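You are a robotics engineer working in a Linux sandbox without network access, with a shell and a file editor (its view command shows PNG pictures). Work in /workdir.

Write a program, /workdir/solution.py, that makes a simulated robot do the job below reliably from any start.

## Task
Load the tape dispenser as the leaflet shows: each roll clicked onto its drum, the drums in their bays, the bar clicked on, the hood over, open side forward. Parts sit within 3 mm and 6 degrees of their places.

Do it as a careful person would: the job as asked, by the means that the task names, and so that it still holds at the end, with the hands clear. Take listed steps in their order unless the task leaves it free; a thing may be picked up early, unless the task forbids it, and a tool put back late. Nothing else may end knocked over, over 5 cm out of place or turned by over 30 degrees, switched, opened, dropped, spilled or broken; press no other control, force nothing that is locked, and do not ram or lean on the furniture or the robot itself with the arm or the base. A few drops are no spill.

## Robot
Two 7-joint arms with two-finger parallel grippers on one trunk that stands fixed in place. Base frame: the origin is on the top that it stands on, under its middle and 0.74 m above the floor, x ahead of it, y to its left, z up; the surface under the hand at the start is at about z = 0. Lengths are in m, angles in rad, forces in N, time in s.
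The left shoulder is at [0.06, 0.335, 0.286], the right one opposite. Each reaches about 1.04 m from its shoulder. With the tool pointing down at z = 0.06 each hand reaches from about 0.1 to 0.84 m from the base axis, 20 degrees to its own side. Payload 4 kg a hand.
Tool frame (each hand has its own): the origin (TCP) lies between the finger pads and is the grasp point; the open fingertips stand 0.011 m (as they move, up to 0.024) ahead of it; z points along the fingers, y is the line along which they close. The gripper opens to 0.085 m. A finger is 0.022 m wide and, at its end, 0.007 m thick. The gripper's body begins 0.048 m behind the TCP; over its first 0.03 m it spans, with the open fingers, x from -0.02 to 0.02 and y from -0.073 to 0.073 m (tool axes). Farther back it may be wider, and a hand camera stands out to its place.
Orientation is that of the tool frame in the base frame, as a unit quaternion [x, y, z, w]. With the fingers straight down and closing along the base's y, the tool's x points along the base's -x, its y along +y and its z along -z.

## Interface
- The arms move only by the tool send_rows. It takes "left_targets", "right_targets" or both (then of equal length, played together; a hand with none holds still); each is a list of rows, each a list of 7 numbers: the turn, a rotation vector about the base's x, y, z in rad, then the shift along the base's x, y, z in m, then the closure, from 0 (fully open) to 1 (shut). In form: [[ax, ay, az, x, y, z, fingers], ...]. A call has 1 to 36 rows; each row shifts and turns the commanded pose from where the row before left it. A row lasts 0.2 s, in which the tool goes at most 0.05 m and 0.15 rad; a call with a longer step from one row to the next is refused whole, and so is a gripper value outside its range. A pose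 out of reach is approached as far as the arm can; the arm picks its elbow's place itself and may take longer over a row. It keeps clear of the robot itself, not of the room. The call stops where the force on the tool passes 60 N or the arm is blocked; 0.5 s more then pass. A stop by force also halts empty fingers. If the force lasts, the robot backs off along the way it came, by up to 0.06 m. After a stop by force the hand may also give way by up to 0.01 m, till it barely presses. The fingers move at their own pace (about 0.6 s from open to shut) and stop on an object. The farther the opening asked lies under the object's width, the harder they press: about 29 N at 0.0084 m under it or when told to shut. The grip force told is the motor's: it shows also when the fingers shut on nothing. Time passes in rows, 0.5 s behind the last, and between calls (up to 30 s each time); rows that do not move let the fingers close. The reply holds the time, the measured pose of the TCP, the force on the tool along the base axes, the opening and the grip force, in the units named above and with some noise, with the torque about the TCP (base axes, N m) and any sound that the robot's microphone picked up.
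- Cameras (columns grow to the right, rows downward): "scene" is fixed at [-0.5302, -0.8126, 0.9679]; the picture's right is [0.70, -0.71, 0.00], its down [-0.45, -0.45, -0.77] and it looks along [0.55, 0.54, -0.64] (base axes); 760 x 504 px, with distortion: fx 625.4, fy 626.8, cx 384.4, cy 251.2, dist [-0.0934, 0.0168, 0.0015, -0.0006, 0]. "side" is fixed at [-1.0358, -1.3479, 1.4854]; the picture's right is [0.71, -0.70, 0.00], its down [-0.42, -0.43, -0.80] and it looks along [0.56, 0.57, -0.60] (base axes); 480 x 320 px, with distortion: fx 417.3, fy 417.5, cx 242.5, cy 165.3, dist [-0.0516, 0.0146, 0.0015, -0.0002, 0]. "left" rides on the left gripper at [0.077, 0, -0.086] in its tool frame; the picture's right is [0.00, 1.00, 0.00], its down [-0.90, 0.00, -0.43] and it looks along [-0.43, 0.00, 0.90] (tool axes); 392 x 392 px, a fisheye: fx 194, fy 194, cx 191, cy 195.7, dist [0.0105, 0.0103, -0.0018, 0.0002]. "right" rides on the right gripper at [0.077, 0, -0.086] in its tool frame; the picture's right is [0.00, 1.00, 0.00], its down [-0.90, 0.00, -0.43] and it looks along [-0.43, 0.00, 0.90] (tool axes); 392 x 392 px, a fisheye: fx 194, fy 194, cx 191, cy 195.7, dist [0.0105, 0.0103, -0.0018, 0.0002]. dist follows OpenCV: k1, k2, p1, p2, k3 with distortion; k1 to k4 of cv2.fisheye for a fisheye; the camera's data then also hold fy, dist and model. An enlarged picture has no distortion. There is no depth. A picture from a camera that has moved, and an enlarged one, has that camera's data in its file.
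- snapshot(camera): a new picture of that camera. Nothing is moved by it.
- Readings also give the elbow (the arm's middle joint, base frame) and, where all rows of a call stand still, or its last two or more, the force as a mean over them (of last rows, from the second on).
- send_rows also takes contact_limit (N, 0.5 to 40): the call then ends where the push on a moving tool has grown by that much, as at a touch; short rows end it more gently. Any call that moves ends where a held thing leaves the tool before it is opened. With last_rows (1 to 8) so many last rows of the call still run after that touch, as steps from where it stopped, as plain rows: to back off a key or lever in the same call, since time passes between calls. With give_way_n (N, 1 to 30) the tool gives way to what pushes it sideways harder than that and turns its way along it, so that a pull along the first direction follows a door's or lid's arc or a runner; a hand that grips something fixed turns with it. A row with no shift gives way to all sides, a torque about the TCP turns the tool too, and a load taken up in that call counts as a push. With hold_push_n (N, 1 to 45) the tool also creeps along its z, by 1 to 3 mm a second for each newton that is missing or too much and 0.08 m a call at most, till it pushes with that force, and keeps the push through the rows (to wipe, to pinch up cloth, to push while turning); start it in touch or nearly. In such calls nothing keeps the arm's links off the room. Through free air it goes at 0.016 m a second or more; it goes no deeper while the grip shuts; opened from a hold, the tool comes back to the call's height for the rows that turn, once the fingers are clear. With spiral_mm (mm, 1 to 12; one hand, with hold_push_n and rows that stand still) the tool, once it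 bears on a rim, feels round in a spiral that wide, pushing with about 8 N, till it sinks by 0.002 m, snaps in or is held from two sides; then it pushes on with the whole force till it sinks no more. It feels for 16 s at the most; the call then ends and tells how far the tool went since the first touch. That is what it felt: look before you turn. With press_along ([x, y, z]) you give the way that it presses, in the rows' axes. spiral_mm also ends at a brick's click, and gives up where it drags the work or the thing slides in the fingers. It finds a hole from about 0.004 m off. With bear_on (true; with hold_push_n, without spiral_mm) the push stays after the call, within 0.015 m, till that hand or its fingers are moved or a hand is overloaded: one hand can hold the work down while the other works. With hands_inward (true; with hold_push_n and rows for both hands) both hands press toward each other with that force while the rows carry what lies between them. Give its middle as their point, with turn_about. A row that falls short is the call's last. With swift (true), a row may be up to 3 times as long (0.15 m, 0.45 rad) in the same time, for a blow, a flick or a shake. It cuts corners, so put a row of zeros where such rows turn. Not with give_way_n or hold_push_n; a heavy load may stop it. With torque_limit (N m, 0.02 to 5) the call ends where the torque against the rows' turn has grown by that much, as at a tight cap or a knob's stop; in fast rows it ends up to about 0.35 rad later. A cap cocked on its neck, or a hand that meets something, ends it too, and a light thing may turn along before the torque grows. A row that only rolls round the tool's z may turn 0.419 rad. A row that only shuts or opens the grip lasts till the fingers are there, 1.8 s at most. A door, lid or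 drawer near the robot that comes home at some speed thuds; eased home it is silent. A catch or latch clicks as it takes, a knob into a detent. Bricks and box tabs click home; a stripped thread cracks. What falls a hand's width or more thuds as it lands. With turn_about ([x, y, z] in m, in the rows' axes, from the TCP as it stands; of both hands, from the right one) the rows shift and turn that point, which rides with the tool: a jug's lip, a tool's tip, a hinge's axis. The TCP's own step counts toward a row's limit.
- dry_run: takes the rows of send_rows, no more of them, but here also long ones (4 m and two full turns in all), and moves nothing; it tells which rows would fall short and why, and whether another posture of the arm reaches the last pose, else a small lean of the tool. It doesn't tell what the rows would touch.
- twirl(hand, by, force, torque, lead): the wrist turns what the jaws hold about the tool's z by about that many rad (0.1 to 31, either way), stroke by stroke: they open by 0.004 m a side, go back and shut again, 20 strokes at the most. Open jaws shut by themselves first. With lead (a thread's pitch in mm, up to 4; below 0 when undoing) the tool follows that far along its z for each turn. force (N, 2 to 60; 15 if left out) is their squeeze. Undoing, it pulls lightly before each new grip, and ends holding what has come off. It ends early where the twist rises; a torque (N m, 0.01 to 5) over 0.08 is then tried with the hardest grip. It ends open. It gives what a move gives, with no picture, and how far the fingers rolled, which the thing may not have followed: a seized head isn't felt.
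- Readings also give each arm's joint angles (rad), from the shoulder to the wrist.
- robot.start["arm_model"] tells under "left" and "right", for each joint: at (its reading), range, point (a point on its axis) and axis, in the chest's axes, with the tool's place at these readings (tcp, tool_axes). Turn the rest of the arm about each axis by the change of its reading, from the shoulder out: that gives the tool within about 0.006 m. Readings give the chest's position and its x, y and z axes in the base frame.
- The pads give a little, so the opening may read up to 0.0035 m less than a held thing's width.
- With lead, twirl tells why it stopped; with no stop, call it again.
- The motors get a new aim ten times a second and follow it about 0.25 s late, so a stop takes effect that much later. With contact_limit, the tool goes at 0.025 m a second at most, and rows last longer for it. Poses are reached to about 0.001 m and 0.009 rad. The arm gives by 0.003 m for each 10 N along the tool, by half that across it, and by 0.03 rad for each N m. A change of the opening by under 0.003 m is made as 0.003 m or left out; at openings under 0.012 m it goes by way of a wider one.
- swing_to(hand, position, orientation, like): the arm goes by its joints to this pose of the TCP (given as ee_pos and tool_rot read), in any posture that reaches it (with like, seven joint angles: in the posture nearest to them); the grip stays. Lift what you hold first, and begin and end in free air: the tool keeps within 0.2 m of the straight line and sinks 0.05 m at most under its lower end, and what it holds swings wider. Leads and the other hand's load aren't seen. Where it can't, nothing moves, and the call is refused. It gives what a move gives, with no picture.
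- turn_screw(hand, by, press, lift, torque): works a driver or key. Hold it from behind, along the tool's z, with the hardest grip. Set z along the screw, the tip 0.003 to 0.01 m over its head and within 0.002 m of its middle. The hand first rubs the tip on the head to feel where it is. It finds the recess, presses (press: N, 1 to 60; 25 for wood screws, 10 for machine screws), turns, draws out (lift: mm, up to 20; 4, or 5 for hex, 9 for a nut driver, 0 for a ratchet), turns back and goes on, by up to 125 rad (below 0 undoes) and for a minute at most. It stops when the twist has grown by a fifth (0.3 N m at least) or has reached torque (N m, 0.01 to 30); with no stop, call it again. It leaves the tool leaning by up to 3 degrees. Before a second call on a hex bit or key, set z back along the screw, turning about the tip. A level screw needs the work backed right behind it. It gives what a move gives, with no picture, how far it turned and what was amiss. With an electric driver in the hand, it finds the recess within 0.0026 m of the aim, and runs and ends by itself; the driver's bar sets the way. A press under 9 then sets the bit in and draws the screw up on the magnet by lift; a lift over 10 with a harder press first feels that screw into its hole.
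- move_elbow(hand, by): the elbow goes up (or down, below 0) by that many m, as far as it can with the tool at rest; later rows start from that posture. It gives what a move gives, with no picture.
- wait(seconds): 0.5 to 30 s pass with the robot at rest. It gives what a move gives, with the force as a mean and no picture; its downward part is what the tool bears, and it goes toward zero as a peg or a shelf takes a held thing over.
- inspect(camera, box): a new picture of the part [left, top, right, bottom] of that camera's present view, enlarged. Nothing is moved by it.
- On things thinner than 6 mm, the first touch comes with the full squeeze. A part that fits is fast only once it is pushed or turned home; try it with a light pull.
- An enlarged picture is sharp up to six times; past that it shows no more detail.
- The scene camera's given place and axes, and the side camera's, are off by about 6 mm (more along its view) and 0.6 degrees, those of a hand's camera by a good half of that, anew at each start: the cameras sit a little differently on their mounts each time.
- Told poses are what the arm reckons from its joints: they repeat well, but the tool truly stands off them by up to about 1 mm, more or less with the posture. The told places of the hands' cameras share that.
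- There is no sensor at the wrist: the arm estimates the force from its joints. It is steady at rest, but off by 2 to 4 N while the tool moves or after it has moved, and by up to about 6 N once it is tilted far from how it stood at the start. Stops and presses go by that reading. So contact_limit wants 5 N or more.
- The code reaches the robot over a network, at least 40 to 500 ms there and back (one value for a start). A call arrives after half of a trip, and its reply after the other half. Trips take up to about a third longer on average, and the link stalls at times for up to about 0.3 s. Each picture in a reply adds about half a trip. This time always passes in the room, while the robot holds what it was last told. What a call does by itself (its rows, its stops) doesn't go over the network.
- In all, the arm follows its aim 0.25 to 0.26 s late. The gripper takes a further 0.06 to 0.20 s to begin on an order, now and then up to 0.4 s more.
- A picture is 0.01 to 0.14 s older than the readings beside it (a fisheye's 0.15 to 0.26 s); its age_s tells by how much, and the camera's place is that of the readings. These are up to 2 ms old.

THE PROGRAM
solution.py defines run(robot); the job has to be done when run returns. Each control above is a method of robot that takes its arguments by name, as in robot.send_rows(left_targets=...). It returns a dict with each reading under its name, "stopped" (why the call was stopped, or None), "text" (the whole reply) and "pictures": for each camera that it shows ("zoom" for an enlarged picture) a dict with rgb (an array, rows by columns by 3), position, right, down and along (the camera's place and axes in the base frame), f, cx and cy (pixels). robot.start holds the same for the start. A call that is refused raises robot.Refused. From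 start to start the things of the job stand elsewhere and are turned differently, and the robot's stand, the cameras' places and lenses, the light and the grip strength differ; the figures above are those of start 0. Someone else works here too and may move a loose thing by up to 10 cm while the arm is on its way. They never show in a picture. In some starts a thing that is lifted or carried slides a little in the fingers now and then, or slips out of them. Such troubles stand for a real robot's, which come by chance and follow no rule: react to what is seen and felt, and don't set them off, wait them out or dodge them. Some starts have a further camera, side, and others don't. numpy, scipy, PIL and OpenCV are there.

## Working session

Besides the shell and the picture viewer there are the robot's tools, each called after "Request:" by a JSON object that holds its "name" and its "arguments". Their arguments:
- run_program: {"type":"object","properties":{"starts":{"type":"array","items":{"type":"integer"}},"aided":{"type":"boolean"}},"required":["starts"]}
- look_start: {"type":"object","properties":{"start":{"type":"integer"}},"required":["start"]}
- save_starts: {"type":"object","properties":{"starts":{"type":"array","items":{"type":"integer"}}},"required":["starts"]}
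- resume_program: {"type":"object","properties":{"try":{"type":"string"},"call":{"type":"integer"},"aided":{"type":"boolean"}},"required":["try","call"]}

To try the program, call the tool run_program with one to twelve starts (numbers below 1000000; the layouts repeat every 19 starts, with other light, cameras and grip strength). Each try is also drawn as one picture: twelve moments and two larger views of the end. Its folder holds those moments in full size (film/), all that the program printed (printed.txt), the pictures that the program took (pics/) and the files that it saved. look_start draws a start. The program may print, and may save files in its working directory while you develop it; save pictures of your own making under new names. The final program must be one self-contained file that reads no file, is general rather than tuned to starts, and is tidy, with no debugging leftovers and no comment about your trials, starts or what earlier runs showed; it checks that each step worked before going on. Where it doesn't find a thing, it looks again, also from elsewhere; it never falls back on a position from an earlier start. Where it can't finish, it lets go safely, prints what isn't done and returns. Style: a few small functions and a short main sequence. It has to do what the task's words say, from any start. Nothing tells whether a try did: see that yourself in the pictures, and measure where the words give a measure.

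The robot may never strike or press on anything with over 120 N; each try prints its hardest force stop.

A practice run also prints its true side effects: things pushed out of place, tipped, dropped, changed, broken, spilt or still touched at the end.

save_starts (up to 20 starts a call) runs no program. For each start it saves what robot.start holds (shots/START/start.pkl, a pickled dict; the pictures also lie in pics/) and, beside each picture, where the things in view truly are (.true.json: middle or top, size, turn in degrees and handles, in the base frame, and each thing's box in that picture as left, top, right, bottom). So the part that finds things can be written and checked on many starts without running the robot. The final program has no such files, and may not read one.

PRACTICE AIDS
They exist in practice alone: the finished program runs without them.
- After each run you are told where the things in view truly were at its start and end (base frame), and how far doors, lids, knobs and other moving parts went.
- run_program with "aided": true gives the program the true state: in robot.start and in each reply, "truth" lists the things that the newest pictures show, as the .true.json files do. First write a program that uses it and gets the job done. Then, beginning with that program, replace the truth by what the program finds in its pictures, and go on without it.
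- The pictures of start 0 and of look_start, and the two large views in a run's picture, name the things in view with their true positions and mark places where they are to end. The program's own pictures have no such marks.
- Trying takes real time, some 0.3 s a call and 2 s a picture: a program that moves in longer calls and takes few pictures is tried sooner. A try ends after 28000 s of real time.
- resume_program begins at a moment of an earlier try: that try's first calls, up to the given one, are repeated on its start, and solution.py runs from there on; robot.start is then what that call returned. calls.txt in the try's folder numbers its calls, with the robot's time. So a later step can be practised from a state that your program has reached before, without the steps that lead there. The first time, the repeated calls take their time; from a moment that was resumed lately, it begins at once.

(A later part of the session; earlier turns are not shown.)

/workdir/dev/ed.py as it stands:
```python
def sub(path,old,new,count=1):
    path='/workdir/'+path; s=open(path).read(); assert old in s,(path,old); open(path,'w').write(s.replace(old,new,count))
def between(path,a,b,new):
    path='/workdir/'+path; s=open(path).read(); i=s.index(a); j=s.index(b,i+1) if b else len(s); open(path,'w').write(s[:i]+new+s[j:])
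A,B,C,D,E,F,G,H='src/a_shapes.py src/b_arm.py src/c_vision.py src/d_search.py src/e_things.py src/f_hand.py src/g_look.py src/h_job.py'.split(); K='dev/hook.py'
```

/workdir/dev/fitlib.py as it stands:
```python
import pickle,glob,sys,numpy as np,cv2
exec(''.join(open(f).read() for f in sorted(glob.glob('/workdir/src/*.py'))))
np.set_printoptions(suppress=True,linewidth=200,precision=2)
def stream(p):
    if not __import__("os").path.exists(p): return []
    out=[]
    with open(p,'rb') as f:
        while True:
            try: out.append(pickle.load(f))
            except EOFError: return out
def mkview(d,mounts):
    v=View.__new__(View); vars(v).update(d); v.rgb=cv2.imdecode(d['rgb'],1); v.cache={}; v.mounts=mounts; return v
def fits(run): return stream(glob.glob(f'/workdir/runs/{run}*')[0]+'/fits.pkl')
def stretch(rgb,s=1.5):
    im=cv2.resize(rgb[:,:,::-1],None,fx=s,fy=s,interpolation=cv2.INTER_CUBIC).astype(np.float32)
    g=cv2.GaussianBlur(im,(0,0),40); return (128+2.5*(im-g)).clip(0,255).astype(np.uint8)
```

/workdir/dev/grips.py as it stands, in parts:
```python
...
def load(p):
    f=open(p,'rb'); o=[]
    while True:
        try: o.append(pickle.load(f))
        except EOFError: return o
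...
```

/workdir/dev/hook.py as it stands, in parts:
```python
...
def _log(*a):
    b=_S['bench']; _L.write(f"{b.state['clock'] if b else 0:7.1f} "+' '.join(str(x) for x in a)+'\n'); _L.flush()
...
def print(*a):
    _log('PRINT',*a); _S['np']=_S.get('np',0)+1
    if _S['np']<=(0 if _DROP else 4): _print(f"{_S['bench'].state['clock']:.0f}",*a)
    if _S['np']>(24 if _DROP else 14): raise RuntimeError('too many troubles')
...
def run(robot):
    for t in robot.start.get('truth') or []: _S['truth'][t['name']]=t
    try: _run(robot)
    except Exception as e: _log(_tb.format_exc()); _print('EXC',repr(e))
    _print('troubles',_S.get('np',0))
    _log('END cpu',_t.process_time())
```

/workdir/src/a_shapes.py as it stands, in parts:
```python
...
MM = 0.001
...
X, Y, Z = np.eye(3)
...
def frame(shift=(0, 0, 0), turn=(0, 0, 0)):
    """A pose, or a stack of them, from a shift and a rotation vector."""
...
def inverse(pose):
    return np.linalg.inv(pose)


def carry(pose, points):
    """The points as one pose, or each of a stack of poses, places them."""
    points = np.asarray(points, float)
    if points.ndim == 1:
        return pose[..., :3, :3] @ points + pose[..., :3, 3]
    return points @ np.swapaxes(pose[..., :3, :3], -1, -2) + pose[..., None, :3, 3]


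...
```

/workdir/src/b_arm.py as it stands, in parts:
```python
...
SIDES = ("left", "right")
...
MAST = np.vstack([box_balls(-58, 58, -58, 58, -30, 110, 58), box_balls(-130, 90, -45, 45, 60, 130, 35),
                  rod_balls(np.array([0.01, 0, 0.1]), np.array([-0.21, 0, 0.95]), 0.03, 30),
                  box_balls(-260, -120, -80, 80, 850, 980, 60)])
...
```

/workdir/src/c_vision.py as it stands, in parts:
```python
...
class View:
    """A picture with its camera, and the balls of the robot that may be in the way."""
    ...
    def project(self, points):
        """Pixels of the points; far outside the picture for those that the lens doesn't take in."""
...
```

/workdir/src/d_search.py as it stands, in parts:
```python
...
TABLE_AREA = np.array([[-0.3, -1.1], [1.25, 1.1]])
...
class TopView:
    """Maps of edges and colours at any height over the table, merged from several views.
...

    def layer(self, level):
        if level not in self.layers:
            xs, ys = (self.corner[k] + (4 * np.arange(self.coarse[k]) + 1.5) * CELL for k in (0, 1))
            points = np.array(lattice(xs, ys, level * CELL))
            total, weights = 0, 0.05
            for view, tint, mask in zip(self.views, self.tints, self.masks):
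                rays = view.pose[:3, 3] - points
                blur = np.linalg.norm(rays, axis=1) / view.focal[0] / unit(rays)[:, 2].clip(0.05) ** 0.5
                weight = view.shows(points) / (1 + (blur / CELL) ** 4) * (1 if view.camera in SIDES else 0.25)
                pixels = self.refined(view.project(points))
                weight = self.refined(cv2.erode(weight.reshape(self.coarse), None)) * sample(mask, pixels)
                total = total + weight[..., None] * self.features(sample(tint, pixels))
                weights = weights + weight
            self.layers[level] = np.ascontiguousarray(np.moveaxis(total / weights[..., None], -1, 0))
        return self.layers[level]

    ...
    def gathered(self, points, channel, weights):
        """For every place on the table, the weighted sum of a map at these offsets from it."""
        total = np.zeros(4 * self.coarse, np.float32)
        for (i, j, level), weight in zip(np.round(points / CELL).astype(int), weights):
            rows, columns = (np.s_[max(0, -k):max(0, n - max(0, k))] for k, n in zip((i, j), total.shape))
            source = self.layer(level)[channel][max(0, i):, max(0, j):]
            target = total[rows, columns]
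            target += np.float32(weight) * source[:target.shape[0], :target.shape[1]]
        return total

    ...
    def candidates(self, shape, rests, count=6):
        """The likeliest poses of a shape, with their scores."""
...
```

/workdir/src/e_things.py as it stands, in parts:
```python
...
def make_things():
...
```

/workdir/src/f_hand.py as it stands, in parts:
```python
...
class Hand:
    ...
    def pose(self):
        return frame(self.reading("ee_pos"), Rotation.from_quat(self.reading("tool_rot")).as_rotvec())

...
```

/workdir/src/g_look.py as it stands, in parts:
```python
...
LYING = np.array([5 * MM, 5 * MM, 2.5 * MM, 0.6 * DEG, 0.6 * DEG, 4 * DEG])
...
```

Request:
{"name": "run_program", "arguments": {"starts": [74,75,76,77,78,79,80,81,82,83,84,85], "aided": true}}

```text
start 74: the program ran to its end; ended at 923 s after 471 calls; force stops 0; side effects: none; picture: runs/048_start74/film.png
truly, at the start (base frame, m): bench tape dispenser middle [0.244, 0.116, 0.042], turned -93.0 degrees; yellow drum middle [0.544, 0.384, 0.019], turned 14.0 degrees; red drum middle [0.355, 0.39, 0.029], turned -90.0 degrees; blue drum middle [0.355, 0.288, 0.035], turned -90.0 degrees; clear dust hood middle [0.348, -0.125, 0.068], turned -93.0 degrees; narrow tape roll middle [0.075, 0.474, 0.006], turned 33.0 degrees; medium tape roll middle [0.207, 0.325, 0.012], turned 37.0 degrees; wide tape roll middle [0.36, -0.347, 0.018], turned -17.0 degrees; tape rest bar middle [0.16, -0.216, 0.006], turned 1.0 degrees; leaflet middle [0.548, 0.096, 0.133], turned -88.0 degrees; loading board middle [0.355, 0.39, 0.007], turned -90.0 degrees; sealed tape carton middle [0.61, 0.63, 0.055], turned -84.0 degrees
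truly, at the end (base frame, m): bench tape dispenser middle [0.244, 0.116, 0.042], turned -93.0 degrees; yellow drum middle [0.263, 0.175, 0.07], turned 177.0 degrees; red drum middle [0.26, 0.127, 0.07], turned -3.0 degrees; blue drum middle [0.258, 0.067, 0.07], turned 178.0 degrees; clear dust hood middle [0.259, 0.115, 0.082], turned -93.0 degrees; narrow tape roll middle [0.263, 0.175, 0.07], turned 177.0 degrees; medium tape roll middle [0.26, 0.127, 0.07], turned 177.0 degrees; wide tape roll middle [0.258, 0.067, 0.07], turned -2.0 degrees; tape rest bar middle [0.174, 0.119, 0.058], turned -93.0 degrees; leaflet middle [0.548, 0.096, 0.133], turned -88.0 degrees; loading board middle [0.354, 0.39, 0.007], turned -90.0 degrees
292 the 12 mm roll slipped out; trying again
troubles 1

start 75: the program ran to its end; ended at 1038 s after 468 calls; force stops 0; side effects: none; picture: runs/048_start75/film.png
truly, at the start (base frame, m): bench tape dispenser middle [0.473, -0.058, 0.042], turned -11.0 degrees; yellow drum middle [0.986, -0.062, 0.019], turned 93.0 degrees; red drum middle [0.779, -0.053, 0.029], turned -176.0 degrees; blue drum middle [0.677, -0.06, 0.035], turned -176.0 degrees; clear dust hood middle [0.217, -0.078, 0.068], turned -101.0 degrees; narrow tape roll middle [0.458, 0.138, 0.006], turned 76.0 degrees; medium tape roll middle [0.734, 0.117, 0.012], turned 17.0 degrees; wide tape roll middle [0.387, 0.27, 0.018], turned -160.0 degrees; tape rest bar middle [0.214, 0.058, 0.006], turned 177.0 degrees; leaflet middle [0.534, -0.301, 0.133], turned -176.0 degrees
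truly, at the end (base frame, m): bench tape dispenser middle [0.473, -0.058, 0.042], turned -11.0 degrees; yellow drum middle [0.417, -0.032, 0.07], turned 79.0 degrees; red drum middle [0.464, -0.04, 0.07], turned 79.0 degrees; blue drum middle [0.523, -0.052, 0.07], turned 80.0 degrees; clear dust hood middle [0.476, -0.043, 0.082], turned -11.0 degrees; narrow tape roll middle [0.417, -0.032, 0.07], turned 79.0 degrees; medium tape roll middle [0.464, -0.04, 0.07], turned -101.0 degrees; wide tape roll middle [0.523, -0.052, 0.07], turned 80.0 degrees; tape rest bar middle [0.46, -0.127, 0.058], turned 169.0 degrees; leaflet middle [0.534, -0.301, 0.133], turned -176.0 degrees; loading board middle [0.782, -0.05, 0.007], turned -175.0 degrees
troubles 0

start 76: the program ran to its end; ended at 792 s after 422 calls; force stops 0; side effects: none; picture: runs/048_start76/film.png
truly, at the start (base frame, m): bench tape dispenser middle [0.244, -0.004, 0.042], turned 168.0 degrees; yellow drum middle [0.416, 0.412, 0.023], turned -105.0 degrees; red drum middle [0.389, 0.314, 0.029], turned -105.0 degrees; blue drum middle [0.362, 0.216, 0.035], turned -105.0 degrees; clear dust hood middle [0.394, -0.314, 0.068], turned -96.0 degrees; narrow tape roll middle [0.22, 0.457, 0.006], turned -78.0 degrees; medium tape roll middle [0.194, 0.219, 0.012], turned 33.0 degrees; wide tape roll middle [0.167, -0.235, 0.018], turned -107.0 degrees; tape rest bar middle [0.168, -0.464, 0.006], turned -44.0 degrees; leaflet middle [0.603, 0.048, 0.133], turned -93.0 degrees; loading board middle [0.389, 0.314, 0.007], turned -105.0 degrees
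truly, at the end (base frame, m): bench tape dispenser middle [0.244, -0.004, 0.042], turned 168.0 degrees; yellow drum middle [0.299, -0.033, 0.07], turned -102.0 degrees; red drum middle [0.253, -0.022, 0.07], turned -102.0 degrees; blue drum middle [0.193, -0.009, 0.07], turned 78.0 degrees; clear dust hood middle [0.241, -0.019, 0.082], turned 168.0 degrees; narrow tape roll middle [0.299, -0.033, 0.07], turned -102.0 degrees; medium tape roll middle [0.253, -0.022, 0.07], turned 78.0 degrees; wide tape roll middle [0.193, -0.009, 0.07], turned 78.0 degrees; tape rest bar middle [0.259, 0.064, 0.058], turned 168.0 degrees; loading board middle [0.389, 0.314, 0.007], turned -105.0 degrees; leaflet middle [0.603, 0.048, 0.133], turned -93.0 degrees
troubles 0

start 77: the program ran to its end; ended at 882 s after 468 calls; force stops 0; side effects: none; picture: runs/048_start77/film.png
truly, at the start (base frame, m): bench tape dispenser middle [0.3, -0.263, 0.042], turned 84.0 degrees; yellow drum middle [0.362, 0.307, 0.023], turned -91.0 degrees; red drum middle [0.43, -0.048, 0.025], turned 6.0 degrees; blue drum middle [0.326, -0.067, 0.031], turned -104.0 degrees; clear dust hood middle [0.294, -0.617, 0.068], turned 15.0 degrees; narrow tape roll middle [0.19, 0.234, 0.006], turned -79.0 degrees; medium tape roll middle [0.156, 0.079, 0.012], turned 23.0 degrees; wide tape roll middle [0.029, -0.207, 0.018], turned 100.0 degrees; tape rest bar middle [0.204, -0.45, 0.006], turned 36.0 degrees; leaflet middle [0.602, -0.129, 0.133], turned -93.0 degrees; loading board middle [0.36, 0.205, 0.007], turned -91.0 degrees
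truly, at the end (base frame, m): bench tape dispenser middle [0.3, -0.263, 0.042], turned 84.0 degrees; yellow drum middle [0.278, -0.321, 0.07], turned 174.0 degrees; red drum middle [0.282, -0.273, 0.07], turned -6.0 degrees; blue drum middle [0.289, -0.214, 0.07], turned -6.0 degrees; clear dust hood middle [0.283, -0.262, 0.082], turned 83.0 degrees; narrow tape roll middle [0.278, -0.321, 0.07], turned 174.0 degrees; medium tape roll middle [0.282, -0.273, 0.07], turned -6.0 degrees; wide tape roll middle [0.289, -0.214, 0.07], turned 174.0 degrees; tape rest bar middle [0.369, -0.271, 0.058], turned 84.0 degrees; leaflet middle [0.602, -0.129, 0.133], turned -93.0 degrees; loading board middle [0.36, 0.205, 0.007], turned -91.0 degrees
troubles 0

start 78: the program ran to its end; ended at 871 s after 508 calls; force stops 0; side effects: none; picture: runs/048_start78/film.png
truly, at the start (base frame, m): bench tape dispenser middle [0.219, 0.279, 0.042], turned 94.0 degrees; yellow drum middle [0.494, 0.554, 0.019], turned -147.0 degrees; red drum middle [0.252, 0.596, 0.025], turned 95.0 degrees; blue drum middle [0.355, 0.488, 0.035], turned -90.0 degrees; clear dust hood middle [0.378, 0.025, 0.068], turned -79.0 degrees; narrow tape roll middle [0.134, 0.745, 0.006], turned -12.0 degrees; medium tape roll middle [0.15, 0.551, 0.012], turned -4.0 degrees; wide tape roll middle [0.164, 0.054, 0.018], turned 166.0 degrees; tape rest bar middle [0.163, -0.072, 0.006], turned -161.0 degrees; loading board middle [0.355, 0.59, 0.007], turned -90.0 degrees; sealed tape carton middle [0.61, 0.83, 0.055], turned -84.0 degrees; leaflet middle [0.562, 0.256, 0.133], turned -90.0 degrees
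truly, at the end (base frame, m): bench tape dispenser middle [0.219, 0.279, 0.042], turned 94.0 degrees; yellow drum middle [0.207, 0.218, 0.07], turned -176.0 degrees; red drum middle [0.204, 0.266, 0.07], turned 4.0 degrees; blue drum middle [0.199, 0.325, 0.07], turned -176.0 degrees; clear dust hood middle [0.203, 0.278, 0.082], turned 94.0 degrees; narrow tape roll middle [0.207, 0.218, 0.07], turned -176.0 degrees; medium tape roll middle [0.204, 0.266, 0.07], turned -176.0 degrees; wide tape roll middle [0.199, 0.325, 0.07], turned -176.0 degrees; tape rest bar middle [0.288, 0.284, 0.058], turned 94.0 degrees; leaflet middle [0.562, 0.256, 0.133], turned -90.0 degrees; loading board middle [0.355, 0.591, 0.007], turned -90.0 degrees
troubles 0

start 79: the program did not end by itself; ended at 163 s after 67 calls; force stops 0; side effects: none; picture: runs/048_start79/film.png
truly, at the start (base frame, m): bench tape dispenser middle [0.246, -0.205, 0.042], turned -79.0 degrees; yellow drum middle [0.355, 0.239, 0.023], turned -82.0 degrees; red drum middle [0.37, 0.138, 0.029], turned -82.0 degrees; blue drum middle [0.427, -0.085, 0.031], turned 48.0 degrees; clear dust hood middle [0.392, -0.478, 0.068], turned -117.0 degrees; narrow tape roll middle [0.221, 0.224, 0.006], turned -69.0 degrees; medium tape roll middle [0.152, 0.004, 0.012], turned 93.0 degrees; wide tape roll middle [0.133, -0.471, 0.018], turned -164.0 degrees; tape rest bar middle [0.143, -0.625, 0.006], turned 22.0 degrees; leaflet middle [0.608, -0.203, 0.133], turned -88.0 degrees; loading board middle [0.37, 0.138, 0.007], turned -82.0 degrees
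truly, at the end (base frame, m): bench tape dispenser middle [0.246, -0.205, 0.042], turned -79.0 degrees; yellow drum middle [0.355, 0.239, 0.023], turned -82.0 degrees; red drum middle [0.37, 0.138, 0.029], turned -82.0 degrees; blue drum middle [0.427, -0.085, 0.031], turned 48.0 degrees; clear dust hood middle [0.392, -0.478, 0.068], turned -117.0 degrees; narrow tape roll middle [0.221, 0.224, 0.006], turned -69.0 degrees; medium tape roll middle [0.152, 0.004, 0.012], turned 93.0 degrees; wide tape roll middle [0.133, -0.471, 0.018], turned -164.0 degrees; tape rest bar middle [0.143, -0.625, 0.006], turned 22.0 degrees; loading board middle [0.37, 0.138, 0.007], turned -82.0 degrees; leaflet middle [0.608, -0.203, 0.133], turned -88.0 degrees; sealed tape carton middle [0.61, 0.33, 0.055], turned -84.0 degrees

start 80: the program ran to its end; ended at 821 s after 507 calls; force stops 0; side effects: none; picture: runs/048_start80/film.png
truly, at the start (base frame, m): bench tape dispenser middle [0.218, 0.027, 0.042], turned -173.0 degrees; yellow drum middle [0.417, 0.477, 0.023], turned -103.0 degrees; red drum middle [0.407, 0.097, 0.025], turned 72.0 degrees; blue drum middle [0.372, 0.278, 0.035], turned -103.0 degrees; clear dust hood middle [0.515, -0.193, 0.068], turned -6.0 degrees; narrow tape roll middle [0.21, 0.484, 0.006], turned 10.0 degrees; medium tape roll middle [0.188, 0.287, 0.012], turned -94.0 degrees; wide tape roll middle [0.156, -0.173, 0.018], turned -42.0 degrees; tape rest bar middle [0.297, -0.372, 0.006], turned -142.0 degrees; leaflet middle [0.6, 0.102, 0.133], turned -94.0 degrees; loading board middle [0.394, 0.378, 0.007], turned -103.0 degrees
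truly, at the end (base frame, m): bench tape dispenser middle [0.218, 0.027, 0.042], turned -173.0 degrees; yellow drum middle [0.28, 0.019, 0.07], turned -82.0 degrees; red drum middle [0.232, 0.013, 0.07], turned 97.0 degrees; blue drum middle [0.173, 0.004, 0.07], turned -82.0 degrees; clear dust hood middle [0.221, 0.012, 0.082], turned -173.0 degrees; narrow tape roll middle [0.28, 0.019, 0.07], turned -82.0 degrees; medium tape roll middle [0.232, 0.013, 0.07], turned -83.0 degrees; wide tape roll middle [0.173, 0.004, 0.07], turned 98.0 degrees; tape rest bar middle [0.209, 0.096, 0.058], turned 7.0 degrees; loading board middle [0.394, 0.382, 0.007], turned -102.0 degrees; leaflet middle [0.6, 0.102, 0.133], turned -94.0 degrees
220 the 12 mm roll slipped out; trying again
249 the 12 mm roll slipped out; trying again
274 the 12 mm roll slipped out; trying again
troubles 3

start 81: the program ran to its end; ended at 778 s after 456 calls; force stops 0; side effects: none; picture: runs/048_start81/film.png
truly, at the start (base frame, m): bench tape dispenser middle [0.261, -0.228, 0.042], turned 11.0 degrees; yellow drum middle [0.409, 0.193, 0.023], turned -100.0 degrees; red drum middle [0.252, 0.114, 0.025], turned -168.0 degrees; blue drum middle [0.374, -0.008, 0.035], turned -100.0 degrees; clear dust hood middle [0.385, -0.472, 0.068], turned -59.0 degrees; narrow tape roll middle [0.128, 0.124, 0.006], turned 105.0 degrees; medium tape roll middle [0.144, -0.009, 0.012], turned -156.0 degrees; wide tape roll middle [0.084, -0.471, 0.018], turned 128.0 degrees; tape rest bar middle [0.219, -0.681, 0.006], turned 127.0 degrees; leaflet middle [0.605, -0.278, 0.133], turned -88.0 degrees; loading board middle [0.391, 0.092, 0.007], turned -100.0 degrees
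truly, at the end (base frame, m): bench tape dispenser middle [0.261, -0.228, 0.042], turned 11.0 degrees; yellow drum middle [0.199, -0.223, 0.07], turned 101.0 degrees; red drum middle [0.247, -0.215, 0.07], turned 101.0 degrees; blue drum middle [0.306, -0.203, 0.07], turned -79.0 degrees; clear dust hood middle [0.258, -0.212, 0.082], turned 10.0 degrees; narrow tape roll middle [0.199, -0.223, 0.07], turned -79.0 degrees; medium tape roll middle [0.247, -0.215, 0.07], turned -79.0 degrees; wide tape roll middle [0.306, -0.203, 0.07], turned -79.0 degrees; tape rest bar middle [0.274, -0.297, 0.058], turned -169.0 degrees; leaflet middle [0.605, -0.278, 0.133], turned -88.0 degrees; loading board middle [0.392, 0.093, 0.007], turned -100.0 degrees
troubles 0

start 82: the program ran to its end; ended at 981 s after 472 calls; force stops 0; side effects: none; picture: runs/048_start82/film.png
truly, at the start (base frame, m): bench tape dispenser middle [0.268, -0.247, 0.042], turned 3.0 degrees; yellow drum middle [0.305, 0.142, 0.023], turned -90.0 degrees; red drum middle [0.501, 0.05, 0.025], turned 175.0 degrees; blue drum middle [0.305, -0.062, 0.035], turned -90.0 degrees; clear dust hood middle [0.299, -0.52, 0.068], turned -88.0 degrees; narrow tape roll middle [0.071, 0.208, 0.006], turned 2.0 degrees; medium tape roll middle [-0.003, -0.153, 0.012], turned -110.0 degrees; wide tape roll middle [0.105, -0.45, 0.018], turned -68.0 degrees; tape rest bar middle [0.111, -0.627, 0.006], turned -116.0 degrees; leaflet middle [0.528, -0.241, 0.133], turned -85.0 degrees; loading board middle [0.305, 0.04, 0.007], turned -90.0 degrees
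truly, at the end (base frame, m): bench tape dispenser middle [0.268, -0.247, 0.042], turned 3.0 degrees; yellow drum middle [0.207, -0.234, 0.07], turned 93.0 degrees; red drum middle [0.255, -0.231, 0.07], turned -87.0 degrees; blue drum middle [0.315, -0.228, 0.07], turned 93.0 degrees; clear dust hood middle [0.267, -0.23, 0.082], turned 3.0 degrees; narrow tape roll middle [0.207, -0.234, 0.07], turned -87.0 degrees; medium tape roll middle [0.255, -0.231, 0.07], turned -87.0 degrees; wide tape roll middle [0.315, -0.228, 0.07], turned 93.0 degrees; tape rest bar middle [0.271, -0.317, 0.058], turned 3.0 degrees; leaflet middle [0.528, -0.241, 0.133], turned -85.0 degrees; loading board middle [0.305, 0.04, 0.007], turned -90.0 degrees; sealed tape carton middle [0.56, 0.28, 0.055], turned -84.0 degrees
857 the dispenser isn't where it was; beginning the step anew
troubles 1

start 83: the program ran to its end; ended at 950 s after 514 calls; force stops 0; side effects: none; picture: runs/048_start83/film.png
truly, at the start (base frame, m): bench tape dispenser middle [0.503, 0.004, 0.042], turned 176.0 degrees; yellow drum middle [0.895, -0.035, 0.023], turned 172.0 degrees; red drum middle [0.783, -0.283, 0.025], turned -163.0 degrees; blue drum middle [0.612, 0.19, 0.031], turned -158.0 degrees; clear dust hood middle [0.181, 0.148, 0.068], turned 117.0 degrees; narrow tape roll middle [0.924, 0.185, 0.006], turned 50.0 degrees; medium tape roll middle [0.736, 0.251, 0.012], turned 100.0 degrees; wide tape roll middle [0.011, 0.123, 0.018], turned -154.0 degrees; tape rest bar middle [0.319, 0.084, 0.006], turned -104.0 degrees; leaflet middle [0.459, -0.248, 0.133], turned -173.0 degrees
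truly, at the end (base frame, m): bench tape dispenser middle [0.503, 0.004, 0.042], turned 176.0 degrees; yellow drum middle [0.562, -0.016, 0.07], turned -94.0 degrees; red drum middle [0.514, -0.012, 0.07], turned 86.0 degrees; blue drum middle [0.454, -0.007, 0.07], turned 86.0 degrees; clear dust hood middle [0.501, -0.012, 0.082], turned 176.0 degrees; narrow tape roll middle [0.562, -0.016, 0.07], turned -94.0 degrees; medium tape roll middle [0.514, -0.012, 0.07], turned -94.0 degrees; wide tape roll middle [0.454, -0.007, 0.07], turned 86.0 degrees; tape rest bar middle [0.508, 0.074, 0.058], turned 176.0 degrees; leaflet middle [0.459, -0.248, 0.133], turned -173.0 degrees; loading board middle [0.795, -0.024, 0.007], turned 170.0 degrees
673 the loaded blue drum slipped out; trying again
troubles 1

start 84: the program ran to its end; ended at 738 s after 404 calls; force stops 0; side effects: none; picture: runs/048_start84/film.png
truly, at the start (base frame, m): bench tape dispenser middle [0.321, -0.28, 0.042], turned 176.0 degrees; yellow drum middle [0.396, 0.127, 0.023], turned -90.0 degrees; red drum middle [0.397, 0.025, 0.029], turned -90.0 degrees; blue drum middle [0.397, -0.077, 0.035], turned -90.0 degrees; clear dust hood middle [0.369, -0.561, 0.068], turned -5.0 degrees; narrow tape roll middle [0.121, 0.1, 0.006], turned -51.0 degrees; medium tape roll middle [0.238, -0.073, 0.012], turned 120.0 degrees; wide tape roll middle [0.157, -0.468, 0.018], turned 29.0 degrees; tape rest bar middle [0.172, -0.734, 0.006], turned -130.0 degrees; leaflet middle [0.599, -0.306, 0.133], turned -89.0 degrees; loading board middle [0.397, 0.025, 0.007], turned -90.0 degrees; sealed tape carton middle [0.61, 0.23, 0.055], turned -84.0 degrees
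truly, at the end (base frame, m): bench tape dispenser middle [0.321, -0.28, 0.042], turned 176.0 degrees; yellow drum middle [0.38, -0.3, 0.07], turned 86.0 degrees; red drum middle [0.332, -0.297, 0.07], turned 86.0 degrees; blue drum middle [0.272, -0.293, 0.07], turned -94.0 degrees; clear dust hood middle [0.319, -0.296, 0.082], turned 176.0 degrees; narrow tape roll middle [0.38, -0.3, 0.07], turned 86.0 degrees; medium tape roll middle [0.332, -0.297, 0.07], turned 86.0 degrees; wide tape roll middle [0.272, -0.293, 0.07], turned 86.0 degrees; tape rest bar middle [0.326, -0.21, 0.058], turned -4.0 degrees; leaflet middle [0.599, -0.306, 0.133], turned -89.0 degrees; loading board middle [0.397, 0.025, 0.007], turned -90.0 degrees
troubles 0

start 85: the program ran to its end; ended at 1051 s after 533 calls; force stops 0; side effects: none; picture: runs/048_start85/film.png
truly, at the start (base frame, m): bench tape dispenser middle [0.355, 0.132, 0.042], turned 179.0 degrees; yellow drum middle [0.355, 0.492, 0.023], turned -90.0 degrees; red drum middle [0.523, 0.401, 0.025], turned -57.0 degrees; blue drum middle [0.246, 0.343, 0.031], turned -116.0 degrees; clear dust hood middle [0.351, -0.086, 0.068], turned -91.0 degrees; narrow tape roll middle [0.128, 0.521, 0.006], turned -116.0 degrees; medium tape roll middle [0.094, 0.168, 0.012], turned 132.0 degrees; wide tape roll middle [0.126, -0.036, 0.018], turned 99.0 degrees; tape rest bar middle [0.253, -0.294, 0.006], turned -48.0 degrees; loading board middle [0.355, 0.39, 0.007], turned -90.0 degrees; leaflet middle [0.598, 0.071, 0.133], turned -90.0 degrees
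truly, at the end (base frame, m): bench tape dispenser middle [0.355, 0.132, 0.042], turned 179.0 degrees; yellow drum middle [0.414, 0.114, 0.07], turned -92.0 degrees; red drum middle [0.367, 0.115, 0.07], turned -91.0 degrees; blue drum middle [0.306, 0.117, 0.07], turned -91.0 degrees; clear dust hood middle [0.356, 0.115, 0.082], turned 179.0 degrees; narrow tape roll middle [0.414, 0.114, 0.07], turned -92.0 degrees; medium tape roll middle [0.367, 0.115, 0.07], turned 89.0 degrees; wide tape roll middle [0.306, 0.117, 0.07], turned 89.0 degrees; tape rest bar middle [0.357, 0.202, 0.058], turned -1.0 degrees; leaflet middle [0.598, 0.071, 0.133], turned -90.0 degrees; loading board middle [0.355, 0.392, 0.007], turned -90.0 degrees
674 the 36 mm roll slipped out; trying again
748 the 36 mm roll slipped out; trying again
troubles 2
```

```bash
cd /workdir; cat runs/048_start79/printed.txt | tail -20 | cut -c1-300; tail -12 runs/048_start79/log.txt | cut -c1-200; tail -3 runs/048_start79/calls.txt; free -g; nproc; dmesg 2>/dev/null | tail -3; df -h /workdir | tail -1; du -sh runs
```

```text
  158.2   fit#28 12 mm roll l1 share 0.91 d [ 4.48 -0.6  -0.84] 0.4deg err [-0.57 -0.69 -1.14] tilt 0.2/0 yaw 0.4/-69.0 0.1s
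  158.2   fit#29 12 mm roll* l1 share 0.72 d [ 5.3  -0.55 -0.67] 3.0deg err [ 0.25 -0.64 -0.97] tilt 0.4/0 yaw -3.0/-69.0 0.1s
  158.2   fit#30 12 mm roll* l1 share 0.34 d [14.05 -2.97 -0.91] 0.4deg err [ 9.   -3.07 -1.21] tilt 0.1/0 yaw -0.4/-69.0 0.1s
  158.2  -> judge 0.91 0.18
  158.2  -> study True
  158.2   cands [(0.179, 0.37, 0.14), (0.013, 0.56, 0.22), (0.011, 0.54, 0.37), (0.01, 0.7, 0.25)] 1.6s
  158.2 study red drum [0.37 0.14 0.03]
  158.2 travel left [ 0.77  0.2  -0.    1.98  0.    0.96 -1.4 ] [0.31 0.09 0.21] 0deg
  162.5 judge 
  162.5   fit#31 red drum l1 share 0.78 d [2.05 0.37 2.35] 3.7deg err [ 0.1  -1.6  -1.65] tilt 0.0/0 yaw 53.5/-82.0 0.1s
  162.5  -> judge 0.78 0.78
  162.5  -> study True
65 158.6 s inspect
66 162.5 s swing_to
67 162.6 s inspect
               total        used        free      shared  buff/cache   available
Mem:               3           0           3           0           0           3
Swap:              0           0           0
2
/dev/vda        252G   13G   69G  16% /
11G	runs
```

```bash
cd /workdir; cat > dev/mem.py <<'EOF'
exec(open('/workdir/dev/fitlib.py').read())
import resource,time,json
rss=lambda: resource.getrusage(resource.RUSAGE_SELF).ru_maxrss//1024
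print(np.__version__,'import',rss())
T=make_things(); print('things',rss())
st=pickle.load(open('/workdir/shots/0/start.pkl','rb'))
mounts={c:np.eye(4) for c in st['pictures']}
V=[View(p,c,mounts,MAST) for c,p in st['pictures'].items()]*4
top=TopView(V,TABLE_AREA,-Z[None]); print('top',rss())
for n in ('leaflet','dispenser','hood','bar','12 mm roll','red drum'):
    t=time.process_time(); c=top.candidates(T[n].shape,T[n].rests[:1]); print(n,len(top.layers),rss(),f'{time.process_time()-t:.1f}s',[(round(s,4),*p[:2,3].round(3).tolist()) for s,p in c[:2]])
EOF
python3 dev/mem.py; python3 - <<'EOF'
exec(open('/workdir/dev/ed.py').read())
sub(D,"self.layers[level] = np.ascontiguousarray(np.moveaxis(total / weights[..., None], -1, 0))","self.layers[level] = np.moveaxis(100 * total / weights[..., None], -1, 0).round().astype(np.int8, order=\"C\")")
sub(D,"target += np.float32(weight) * source","target += np.float32(weight / 100) * source")
sub(D,'''    def layer(self, level):
''','''    def layer(self, level):
        """The maps at one height, in per cent."""
''')
sub(K,"_log('END cpu',_t.process_time())","import resource; _log('END cpu',_t.process_time(),'rss',resource.getrusage(0).ru_maxrss//1024)")
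EOF
python3 dev/mem.py
```

```text
2.3.5 import 98
things 104
top 161
leaflet 7 261 9.3s [(0.1862, 0.485, 0.08), (0.1766, 0.614, 0.194)]
dispenser 15 332 9.3s [(0.196, 0.243, -0.004), (0.064, 0.231, -0.06)]
hood 21 378 5.2s [(0.2784, 0.392, -0.316), (0.1694, -0.04, 0.652)]
bar 21 378 0.7s [(0.3368, 0.508, -0.064), (0.3132, 0.172, -0.48)]
12 mm roll 21 378 0.0s [(0.2989, 0.188, 0.224), (0.2434, 0.148, -0.236)]
red drum 25 410 2.9s [(0.18, 0.388, 0.316), (0.023, 0.428, 0.276)]
2.3.5 import 99
things 104
top 162
leaflet 7 224 9.4s [(0.1863, 0.485, 0.08), (0.1767, 0.614, 0.194)]
dispenser 15 244 8.8s [(0.196, 0.243, -0.004), (0.064, 0.231, -0.06)]
hood 21 258 5.0s [(0.2784, 0.392, -0.316), (0.169, -0.04, 0.652)]
bar 21 258 0.7s [(0.3377, 0.508, -0.064), (0.3124, 0.172, -0.48)]
12 mm roll 21 258 0.0s [(0.299, 0.188, 0.224), (0.2439, 0.148, -0.236)]
red drum 25 270 3.2s [(0.18, 0.388, 0.316), (0.0227, 0.428, 0.276)]
```

```bash
cd /workdir; awk '$1>=835 && $1<=905' runs/048_start82/log.txt | cut -c1-160 | grep -v -E "judge|width"; echo; awk '$1>=195 && $1<=300' runs/048_start80/log.txt | cut -c1-160 | grep -v -E "judge|study|offsets"; for d in runs/048*; do echo -n "$(grep -E -- '-> feels' $d/log.txt | cut -c26-50 | tr '\n' ' ');"; done
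```

```text
  835.6  -> sink True off [-0.26  0.17 -1.48] [-0.12 -0.04 -0.26] F [1.0, -0.1, -0.4]
  835.6 locate_load 16.0 30.5
  835.6   fit#127 bar r1 share 0.99 d [-0.39 -0.3   0.47] 0.1deg err [-0.12 -0.85 -0.38] tilt 0.4/1 yaw -177.5/3.0 0.1s
  835.6   fit#128 dispenser r1 share 0.67 d [-0.33 -0.13  0.06] 0.0deg err [-0.13  0.05  0.45] tilt 0.2/0 yaw 2.7/3.0 0.1s
  835.6   fit#129 dispenser r1 share 0.67 d [-0.34 -0.13  0.08] 0.0deg err [-0.14  0.05  0.47] tilt 0.2/0 yaw 2.7/3.0 0.1s
  839.0 sink off [-0.07 -0.13 18.83] [0.23 0.19 0.26]
  841.7    ! send_rows stopped in row 8 (right hand): the force on the tool changed by as much as was asked; the   
  841.7  -> sink True off [-0.07 -0.03  0.73] [-0.11  0.06  0.31] F [-1.4, -0.8, 3.0]
  846.6   fit#130 bar r1 share 0.97 d [-0.12  0.09 -0.68] 0.9deg err [ 0.06 -0.72 -0.98] tilt 0.8/0 yaw -177.1/3.0 0.1s
  846.6   offsets bar 0.1 -0.7 0.9
  846.6 press bar
  848.7 travel left [ 1.22  0.77  0.    1.02 -0.09  1.1   0.34] [ 0.27 -0.31  0.22] 15deg
  857.1   fit#131 dispenser l1 share 0.39 d [-0.59  0.33 -1.18] 0.4deg err [-0.72  0.38 -0.73] tilt 0.2/0 yaw 2.3/3.0 0.1s
  857.1   fit#132 dispenser l1 share 0.41 d [-0.84 -0.03 -2.44] 1.0deg err [-0.97  0.02 -1.99] tilt 0.3/0 yaw 1.8/3.0 0.1s
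  857.1 PRINT the dispenser isn't where it was; beginning the step anew
  857.1 find dispenser
  857.1 study dispenser [ 0.27 -0.25  0.04]
  857.1 travel right [-0.09 -0.32 -0.01  2.42 -0.44  0.92 -1.59] [ 0.26 -0.24  0.24] 22deg
  868.6 travel right [ 1.08  0.49  0.    1.82  0.21  1.53 -0.58] [ 0.23 -0.16  0.21] 42deg
  873.9   fit#133 dispenser r2 share 0.64 d [-0.04 -0.09 -0.56] 0.3deg err [-0.18 -0.03 -0.11] tilt 0.4/0 yaw 2.8/3.0 0.2s
  873.9   fit#134 dispenser r2 share 0.27 d [ 4.29 -2.19 -6.47] 5.0deg err [ 4.11 -2.23 -6.58] tilt 4.5/0 yaw -178.4/3.0 0.2s
  873.9  -> study True
  873.9 find bar
  873.9 study bar [ 0.27 -0.32  0.06]
  873.9 travel right [ 0.7  -0.06  0.    2.21  0.25  1.31 -0.19] [ 0.22 -0.29  0.25] 22deg
  878.2   fit#135 bar r1 share 0.67 d [ 1.05 -2.86  2.03] 20.1deg err [ 1.11 -3.58  1.04] tilt 20.3/0 yaw -177.8/3.0 0.1s
  878.2 travel right [-0.37  0.04 -0.    2.09 -0.35  1.24 -1.36] [ 0.31 -0.32  0.25] 22deg
  884.1   fit#136 bar r2 share 0.97 d [ 0.31 -0.05  2.02] 0.9deg err [ 0.38 -0.77  1.04] tilt 0.1/0 yaw -177.0/3.0 0.1s
  884.1  -> study True
  884.1   offsets bar 0.3 2.0 0.4
  884.1 press bar
  884.1 travel left [ 1.22  0.77  0.    1.02 -0.08  1.1   0.33] [ 0.27 -0.31  0.22] 15deg
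  892.4   fit#137 dispenser l1 share 0.40 d [-0.85  0.18 -0.85] 0.5deg err [-1.02  0.15 -0.95] tilt 0.3/0 yaw 2.3/3.0 0.1s
  892.4   fit#138 dispenser l1 share 0.43 d [-1.15 -0.3  -1.85] 1.2deg err [-1.33 -0.33 -1.96] tilt 0.5/0 yaw 1.6/3.0 0.1s
  894.4 sink off [ 0.11  1.05 50.78] [ 0.02  0.02 -0.35]
  899.3    ! send_rows stopped in row 21 (left hand): the force on the tool changed by as much as was asked; the   
  899.3  -> sink True off [ 0.31 -1.65  8.18] [0.18 0.09 0.14] F [-1.0, 0.4, 1.0]
  902.8    ! send_rows  snap 
  904.1    ! send_rows stopped in row 4 (left hand): the held thing left the tool; the commanded pose is now the   

  200.3   width left 8.4/2.8 -> 13.2/0.2
  205.2   width left 8.4/3.7 -> 13.2/0.1
  210.2   width left 8.4/3.5 -> 13.2/0.0
  211.8   grip 8.30 8.4/0.8
  215.3 put 12 mm roll left
  215.3 travel left [-0.21  0.49 -0.    1.79  0.12  1.1   0.36] [0.41 0.43 0.15] 15deg
  219.6 locate_load 8.4 0.1
  219.6   fit#42 12 mm roll l1 share 0.08 d [ 0.25  0.16 -0.27] 1.2deg err [205.05  -9.28 122.81] tilt 1.1/0 yaw -72.7/8.0 0.1s
  219.6   fit#43 12 mm roll l1 share 0.08 d [-9.36  2.24  9.19] 3.0deg err [195.44  -7.2  132.26] tilt 2.8/0 yaw -72.1/8.0 0.1s
  219.6 PRINT the 12 mm roll slipped out; trying again
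  221.0 find 12 mm roll
  221.0 travel left [-0.32 -0.02  0.    2.24  0.36  1.15  0.73] [0.2  0.48 0.23] 22deg
  223.7   fit#44 12 mm roll l1 share 0.87 d [  2.3    0.51 -20.37] 3.1deg err [0.39 0.26 3.2 ] tilt 0.3/0 yaw 3.6/8.0 0.1s
  223.7 pick 12 mm roll
  226.3 travel left [-0.79  0.24 -0.    2.17  0.15  0.97  0.37] [0.2  0.53 0.16] 15deg
  229.1   fit#45 12 mm roll l1 share 0.92 d [-1.63 -0.28 -0.33] 0.4deg err [-1.25 -0.03  2.88] tilt 0.3/0 yaw 3.4/8.0 0.1s
  231.2   fit#46 12 mm roll l1 share 0.86 d [0.87 0.51 0.06] 0.1deg err [-0.37  0.49  2.94] tilt 0.3/0 yaw 3.5/8.0 0.1s
  233.8   hold off [ 0.25 -0.7  -0.14] [-0.76  0.59  0.06  2.3   0.18  0.49  0.31]
  240.1   width left 8.1/2.6 -> 12.7/0.0
  241.6   grip 8.30 8.4/1.0
  245.4 put 12 mm roll left
  245.4 travel left [-0.37  0.57 -0.    1.64  0.15  1.15  0.51] [0.43 0.52 0.15] 15deg
  249.2 locate_load 8.1 0.1
  249.2   fit#47 12 mm roll l1 share 0.08 d [-2.09  0.98  3.63] 2.6deg err [202.58 -10.66 126.64] tilt 2.5/0 yaw -28.8/9.0 0.1s
  249.2   fit#48 12 mm roll l1 share 0.15 d [-10.46   3.15   2.43] 10.0deg err [194.21  -8.49 125.44] tilt 10.0/0 yaw -28.7/9.0 0.1s
  249.2 PRINT the 12 mm roll slipped out; trying again
  250.6 find 12 mm roll
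  250.6 travel left [-0.79  0.18  0.    2.02  0.04  1.32  0.19] [0.2  0.49 0.23] 22deg
  253.2   fit#49 12 mm roll l1 share 0.87 d [ -1.36   1.51 -20.02] 3.3deg err [-1.87 -0.12  2.93] tilt 1.0/0 yaw 6.5/9.0 0.1s
  253.2 pick 12 mm roll
  255.9 travel left [-0.7   0.24  0.    2.17 -0.06  1.   -0.15] [0.24 0.46 0.16] 16deg
  258.4   fit#50 12 mm roll l1 share 0.93 d [ 0.33  0.32 -0.55] 0.6deg err [-1.53  0.2   2.38] tilt 0.7/0 yaw 6.5/9.0 0.1s
  260.6   fit#51 12 mm roll l1 share 0.90 d [ 0.4  -0.07  1.14] 0.2deg err [-1.13  0.13  3.52] tilt 0.5/0 yaw 6.6/9.0 0.1s
  263.1   hold off [-0.65  0.39 -0.17] [-0.72  0.59 -0.02  2.32 -0.09  0.5  -0.12]
  265.9   grip 8.30 8.1/0.6
  269.7 put 12 mm roll left
  269.7 travel left [-0.21  0.49 -0.    1.79  0.11  1.1   0.37] [0.41 0.43 0.15] 15deg
  273.7 locate_load 7.6 0.0
  273.7   fit#52 12 mm roll l1 share 0.07 d [-0.67 -0.18 -0.08] 0.5deg err [204.22  -9.53 122.09] tilt 0.7/0 yaw -57.4/11.0 0.1s
  273.7   fit#53 12 mm roll l1 share 0.09 d [-8.42  1.8   8.99] 1.3deg err [196.47  -7.55 131.16] tilt 1.2/0 yaw -57.2/11.0 0.1s
  273.7 PRINT the 12 mm roll slipped out; trying again
  275.1 find 12 mm roll
  275.1 travel left [-0.33 -0.01  0.    2.24  0.36  1.15  0.73] [0.2  0.48 0.23] 22deg
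  277.9   fit#54 12 mm roll l1 share 0.86 d [  0.74  -2.2  -20.65] 3.3deg err [0.89 0.38 3.04] tilt 0.4/0 yaw 3.3/11.0 0.1s
  277.9 pick 12 mm roll
  280.6 travel left [-0.79  0.24 -0.    2.17  0.15  0.97  0.37] [0.2  0.53 0.16] 15deg
  283.4   fit#55 12 mm roll l1 share 0.91 d [-1.2   0.04 -0.74] 0.3deg err [-0.3   0.42  2.3 ] tilt 0.4/0 yaw 3.1/11.0 0.1s
  285.5   fit#56 12 mm roll l1 share 0.83 d [-0.28 -0.61  0.75] 0.2deg err [-0.58 -0.2   3.05] tilt 0.3/0 yaw 3.1/11.0 0.1s
  288.1   hold off [-0.25 -0.03 -0.01] [-0.74  0.59  0.07  2.31  0.19  0.49  0.31]
  290.9   grip 8.30 8.1/1.6
  294.4 put 12 mm roll left
  294.4 travel left [-0.36  0.57 -0.    1.65  0.16  1.15  0.52] [0.43 0.52 0.15] 15deg
  298.4 locate_load 8.1 1.2
  298.4   fit#57 12 mm roll l1 share 0.67 d [ 2.29  0.13 -8.5 ] 9.1deg err [-1.4  -0.59  1.11] tilt 9.3/11 yaw -27.4/-18.0 0.1s
  298.4   fit#58 12 mm roll l1 share 0.63 d [ 2.43  0.24 -8.37] 9.0deg err [-1.26 -0.48  1.24] tilt 9.2/11 yaw -27.8/-18.0 0.1s
  298.4   fit#59 yellow drum l1 share 0.87 d [0.35 2.12 1.21] 0.1deg err [-0.73  0.54  2.62] tilt 0.2/0 yaw 32.0/-103.0 0.1s
True top -0.5 ;True top -0.6 ;True top -0.5 ;True top -0.4 ;True top -0.9 ;;True top -1.0 ;True top -0.6 ;True top -0.7 ;True top -0.7 ;True top -0.7 ;True top -0.3 ;
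```

```bash
cd /workdir; cat > dev/cal2.py <<'EOF'
exec(open('/workdir/dev/fitlib.py').read())
import os
T=make_things(); D=T['dispenser']; points=D.probes[::5]
P='/tmp/cal2.pkl'
if not os.path.exists(P):
    R={}
    for run in sorted(glob.glob('/workdir/runs/04[4578]*')):
        F=stream(run+'/fits.pkl')
        R[run]=[dict(name=f['name'],cam=f['views'][0]['camera'],told=f['views'][0]['told'],mounts=f['mounts'],pose=f['pose'],share=f['share'],truth=f['truth'],spread=f['spread'],pivot=f['pivot'],rival=f['rival']) for f in F if len(f['views'])==1]
    pickle.dump(R,open(P,'wb'))
R=pickle.load(open(P,'rb'))
def solve(S,pose,w):
    def misses(values):
        p=pose@frame(values[6:9],values[9:]); truth=carry(p,points); mount=frame(values[:3],values[3:6])
        errors=[(carry(told@mount,seen)-truth).ravel()/len(points)**.5 for told,seen in S]
        return np.concatenate([*errors,values[:6]*(.1,.1,.1,.05,.05,.05),w*p[2,[0,1,3]]*(.1,.1,1)])/MM
    v=least_squares(misses,np.zeros(12),loss='soft_l1',f_scale=.1).x
    return frame(v[:3],v[3:6])
out={}
for run,F in R.items():
    for cam in SIDES:
        C=[f for f in F if f['cam']==cam and f['name']=='dispenser' and np.allclose(f['mounts'][cam],np.eye(4)) and np.allclose(f['spread'],LYING*(1,1,2,1,1,1)) and f['share']>.4]
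        if len(C)<3: continue
        S=[(f['told'],carry(inverse(f['told'])@f['pose'],points)) for f in C]
        L=[f for f in F if f['cam']==cam and f['truth'] and f['share']>.7 and not f['rival'] and f['name'] not in('hood','dispenser','leaflet') and not np.allclose(f['mounts'][cam],np.eye(4))]
        if not L: continue
        for w in (0,.5,1,3):
            m=solve(S,C[-1]['pose'],w)
            E=np.array([(carry(f['told']@m@inverse(f['told']@f['mounts'][cam])@f['pose'],T[f['name']].middle)-f['truth']['centre'])*1000 for f in L])
            out.setdefault(w,[]).append((E,run[-11:]+cam))
for w,r in out.items():
    E=np.vstack([e for e,_ in r]); z=np.array([np.median(e[:,2]) for e,_ in r])
    print(w,len(E),'mean',E.mean(0),'p50',np.percentile(np.abs(E),50,axis=0),'p90',np.percentile(np.abs(E),90,axis=0),'p98',np.percentile(np.abs(E),98,axis=0),'z per cam: sd',z.std().round(2),'range',z.min().round(1),z.max().round(1))
EOF
python3 dev/cal2.py
```

```text
0 2350 mean [-0.11 -0.25  0.53] p50 [0.58 0.6  0.79] p90 [1.48 1.51 2.03] p98 [2.18 2.56 3.31] z per cam: sd 0.84 range -1.4 3.0
0.5 2350 mean [-0.11 -0.26  0.52] p50 [0.57 0.58 0.75] p90 [1.45 1.5  1.86] p98 [2.17 2.49 2.98] z per cam: sd 0.71 range -1.3 2.0
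1 2350 mean [-0.1  -0.27  0.51] p50 [0.57 0.57 0.71] p90 [1.43 1.48 1.79] p98 [2.15 2.48 2.79] z per cam: sd 0.63 range -1.2 2.0
3 2350 mean [-0.1  -0.27  0.53] p50 [0.56 0.58 0.7 ] p90 [1.43 1.49 1.7 ] p98 [2.19 2.52 2.61] z per cam: sd 0.52 range -0.8 2.5
```

```bash
cd /workdir; python3 - <<'EOF'
exec(open('/workdir/dev/ed.py').read())
between(G,'''        truth = carry(dispenser.pose @ frame(values[6:9], values[9:]), points)''','''    values = least_squares(misses''','''        mount, pose = frame(values[:3], values[3:6]), dispenser.pose @ frame(values[6:9], values[9:])
        errors = [(carry(told @ mount, seen) - carry(pose, points)).ravel() for told, seen in sightings]
        off_table = pose[2] * (0.2, 0.2, 0, 2)
        return np.r_[np.concatenate(errors) / len(points) ** 0.5, off_table, 0.1 * values[:3], 0.05 * values[3:6]] / MM

''')
EOF
grep -n -A32 "^def calibrate" src/g_look.py | tail -14; ls runs/027_start30/pics | tail -3; python3 - <<'EOF'
exec(open('/workdir/dev/fitlib.py').read())
F=[f for f in fits('027_start30') if f['name']=='hood' and f['truth']['tilt']>50]
print(F[0]['truth']); seen=set(); ims=[]
for f in F:
    for v in f['views']:
        k=v['rgb'].tobytes()[:2000]
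        if k in seen: continue
        seen.add(k); v=mkview(v,f['mounts']); p=v.project(np.array([f['truth']['centre']]))[0]
        if np.all((p>60)&(p<v.size-60)): ims.append(cv2.resize(v.rgb[:,:,::-1],(500,500)))
print(len(ims)); ims=(ims*6)[:6]; cv2.imwrite('view/h3.png',np.vstack([np.hstack(ims[:3]),np.hstack(ims[3:])]))
EOF
```

```text
349-        mount, pose = frame(values[:3], values[3:6]), dispenser.pose @ frame(values[6:9], values[9:])
350-        errors = [(carry(told @ mount, seen) - carry(pose, points)).ravel() for told, seen in sightings]
351-        off_table = pose[2] * (0.2, 0.2, 0, 2)
352-        return np.r_[np.concatenate(errors) / len(points) ** 0.5, off_table, 0.1 * values[:3], 0.05 * values[3:6]] / MM
353-
354-    values = least_squares(misses, np.zeros(12), loss="soft_l1", f_scale=0.1).x
355-    bench.mounts[hand.side] = frame(values[:3], values[3:6])
356-    dispenser.pose = dispenser.pose @ frame(values[6:9], values[9:])
357-
358-
359-def look_round(bench):
360-    """Takes wide pictures from high up, with the wrists turned three ways."""
361-    for hand in bench.hands:
362-        hand.move(raised(hand.pose, max(0.35 - hand.pose[2, 3], 0.01)))
828_zoom.png
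831_zoom.json
831_zoom.png
{'name': 'clear dust hood', 'centre': [0.467, 0.443, 0.064], 'size': [0.184, 0.11, 0.135], 'yaw': -97.0, 'tilt': 103, 'foot_top_z': [-0.006, 0.133]}
10
```

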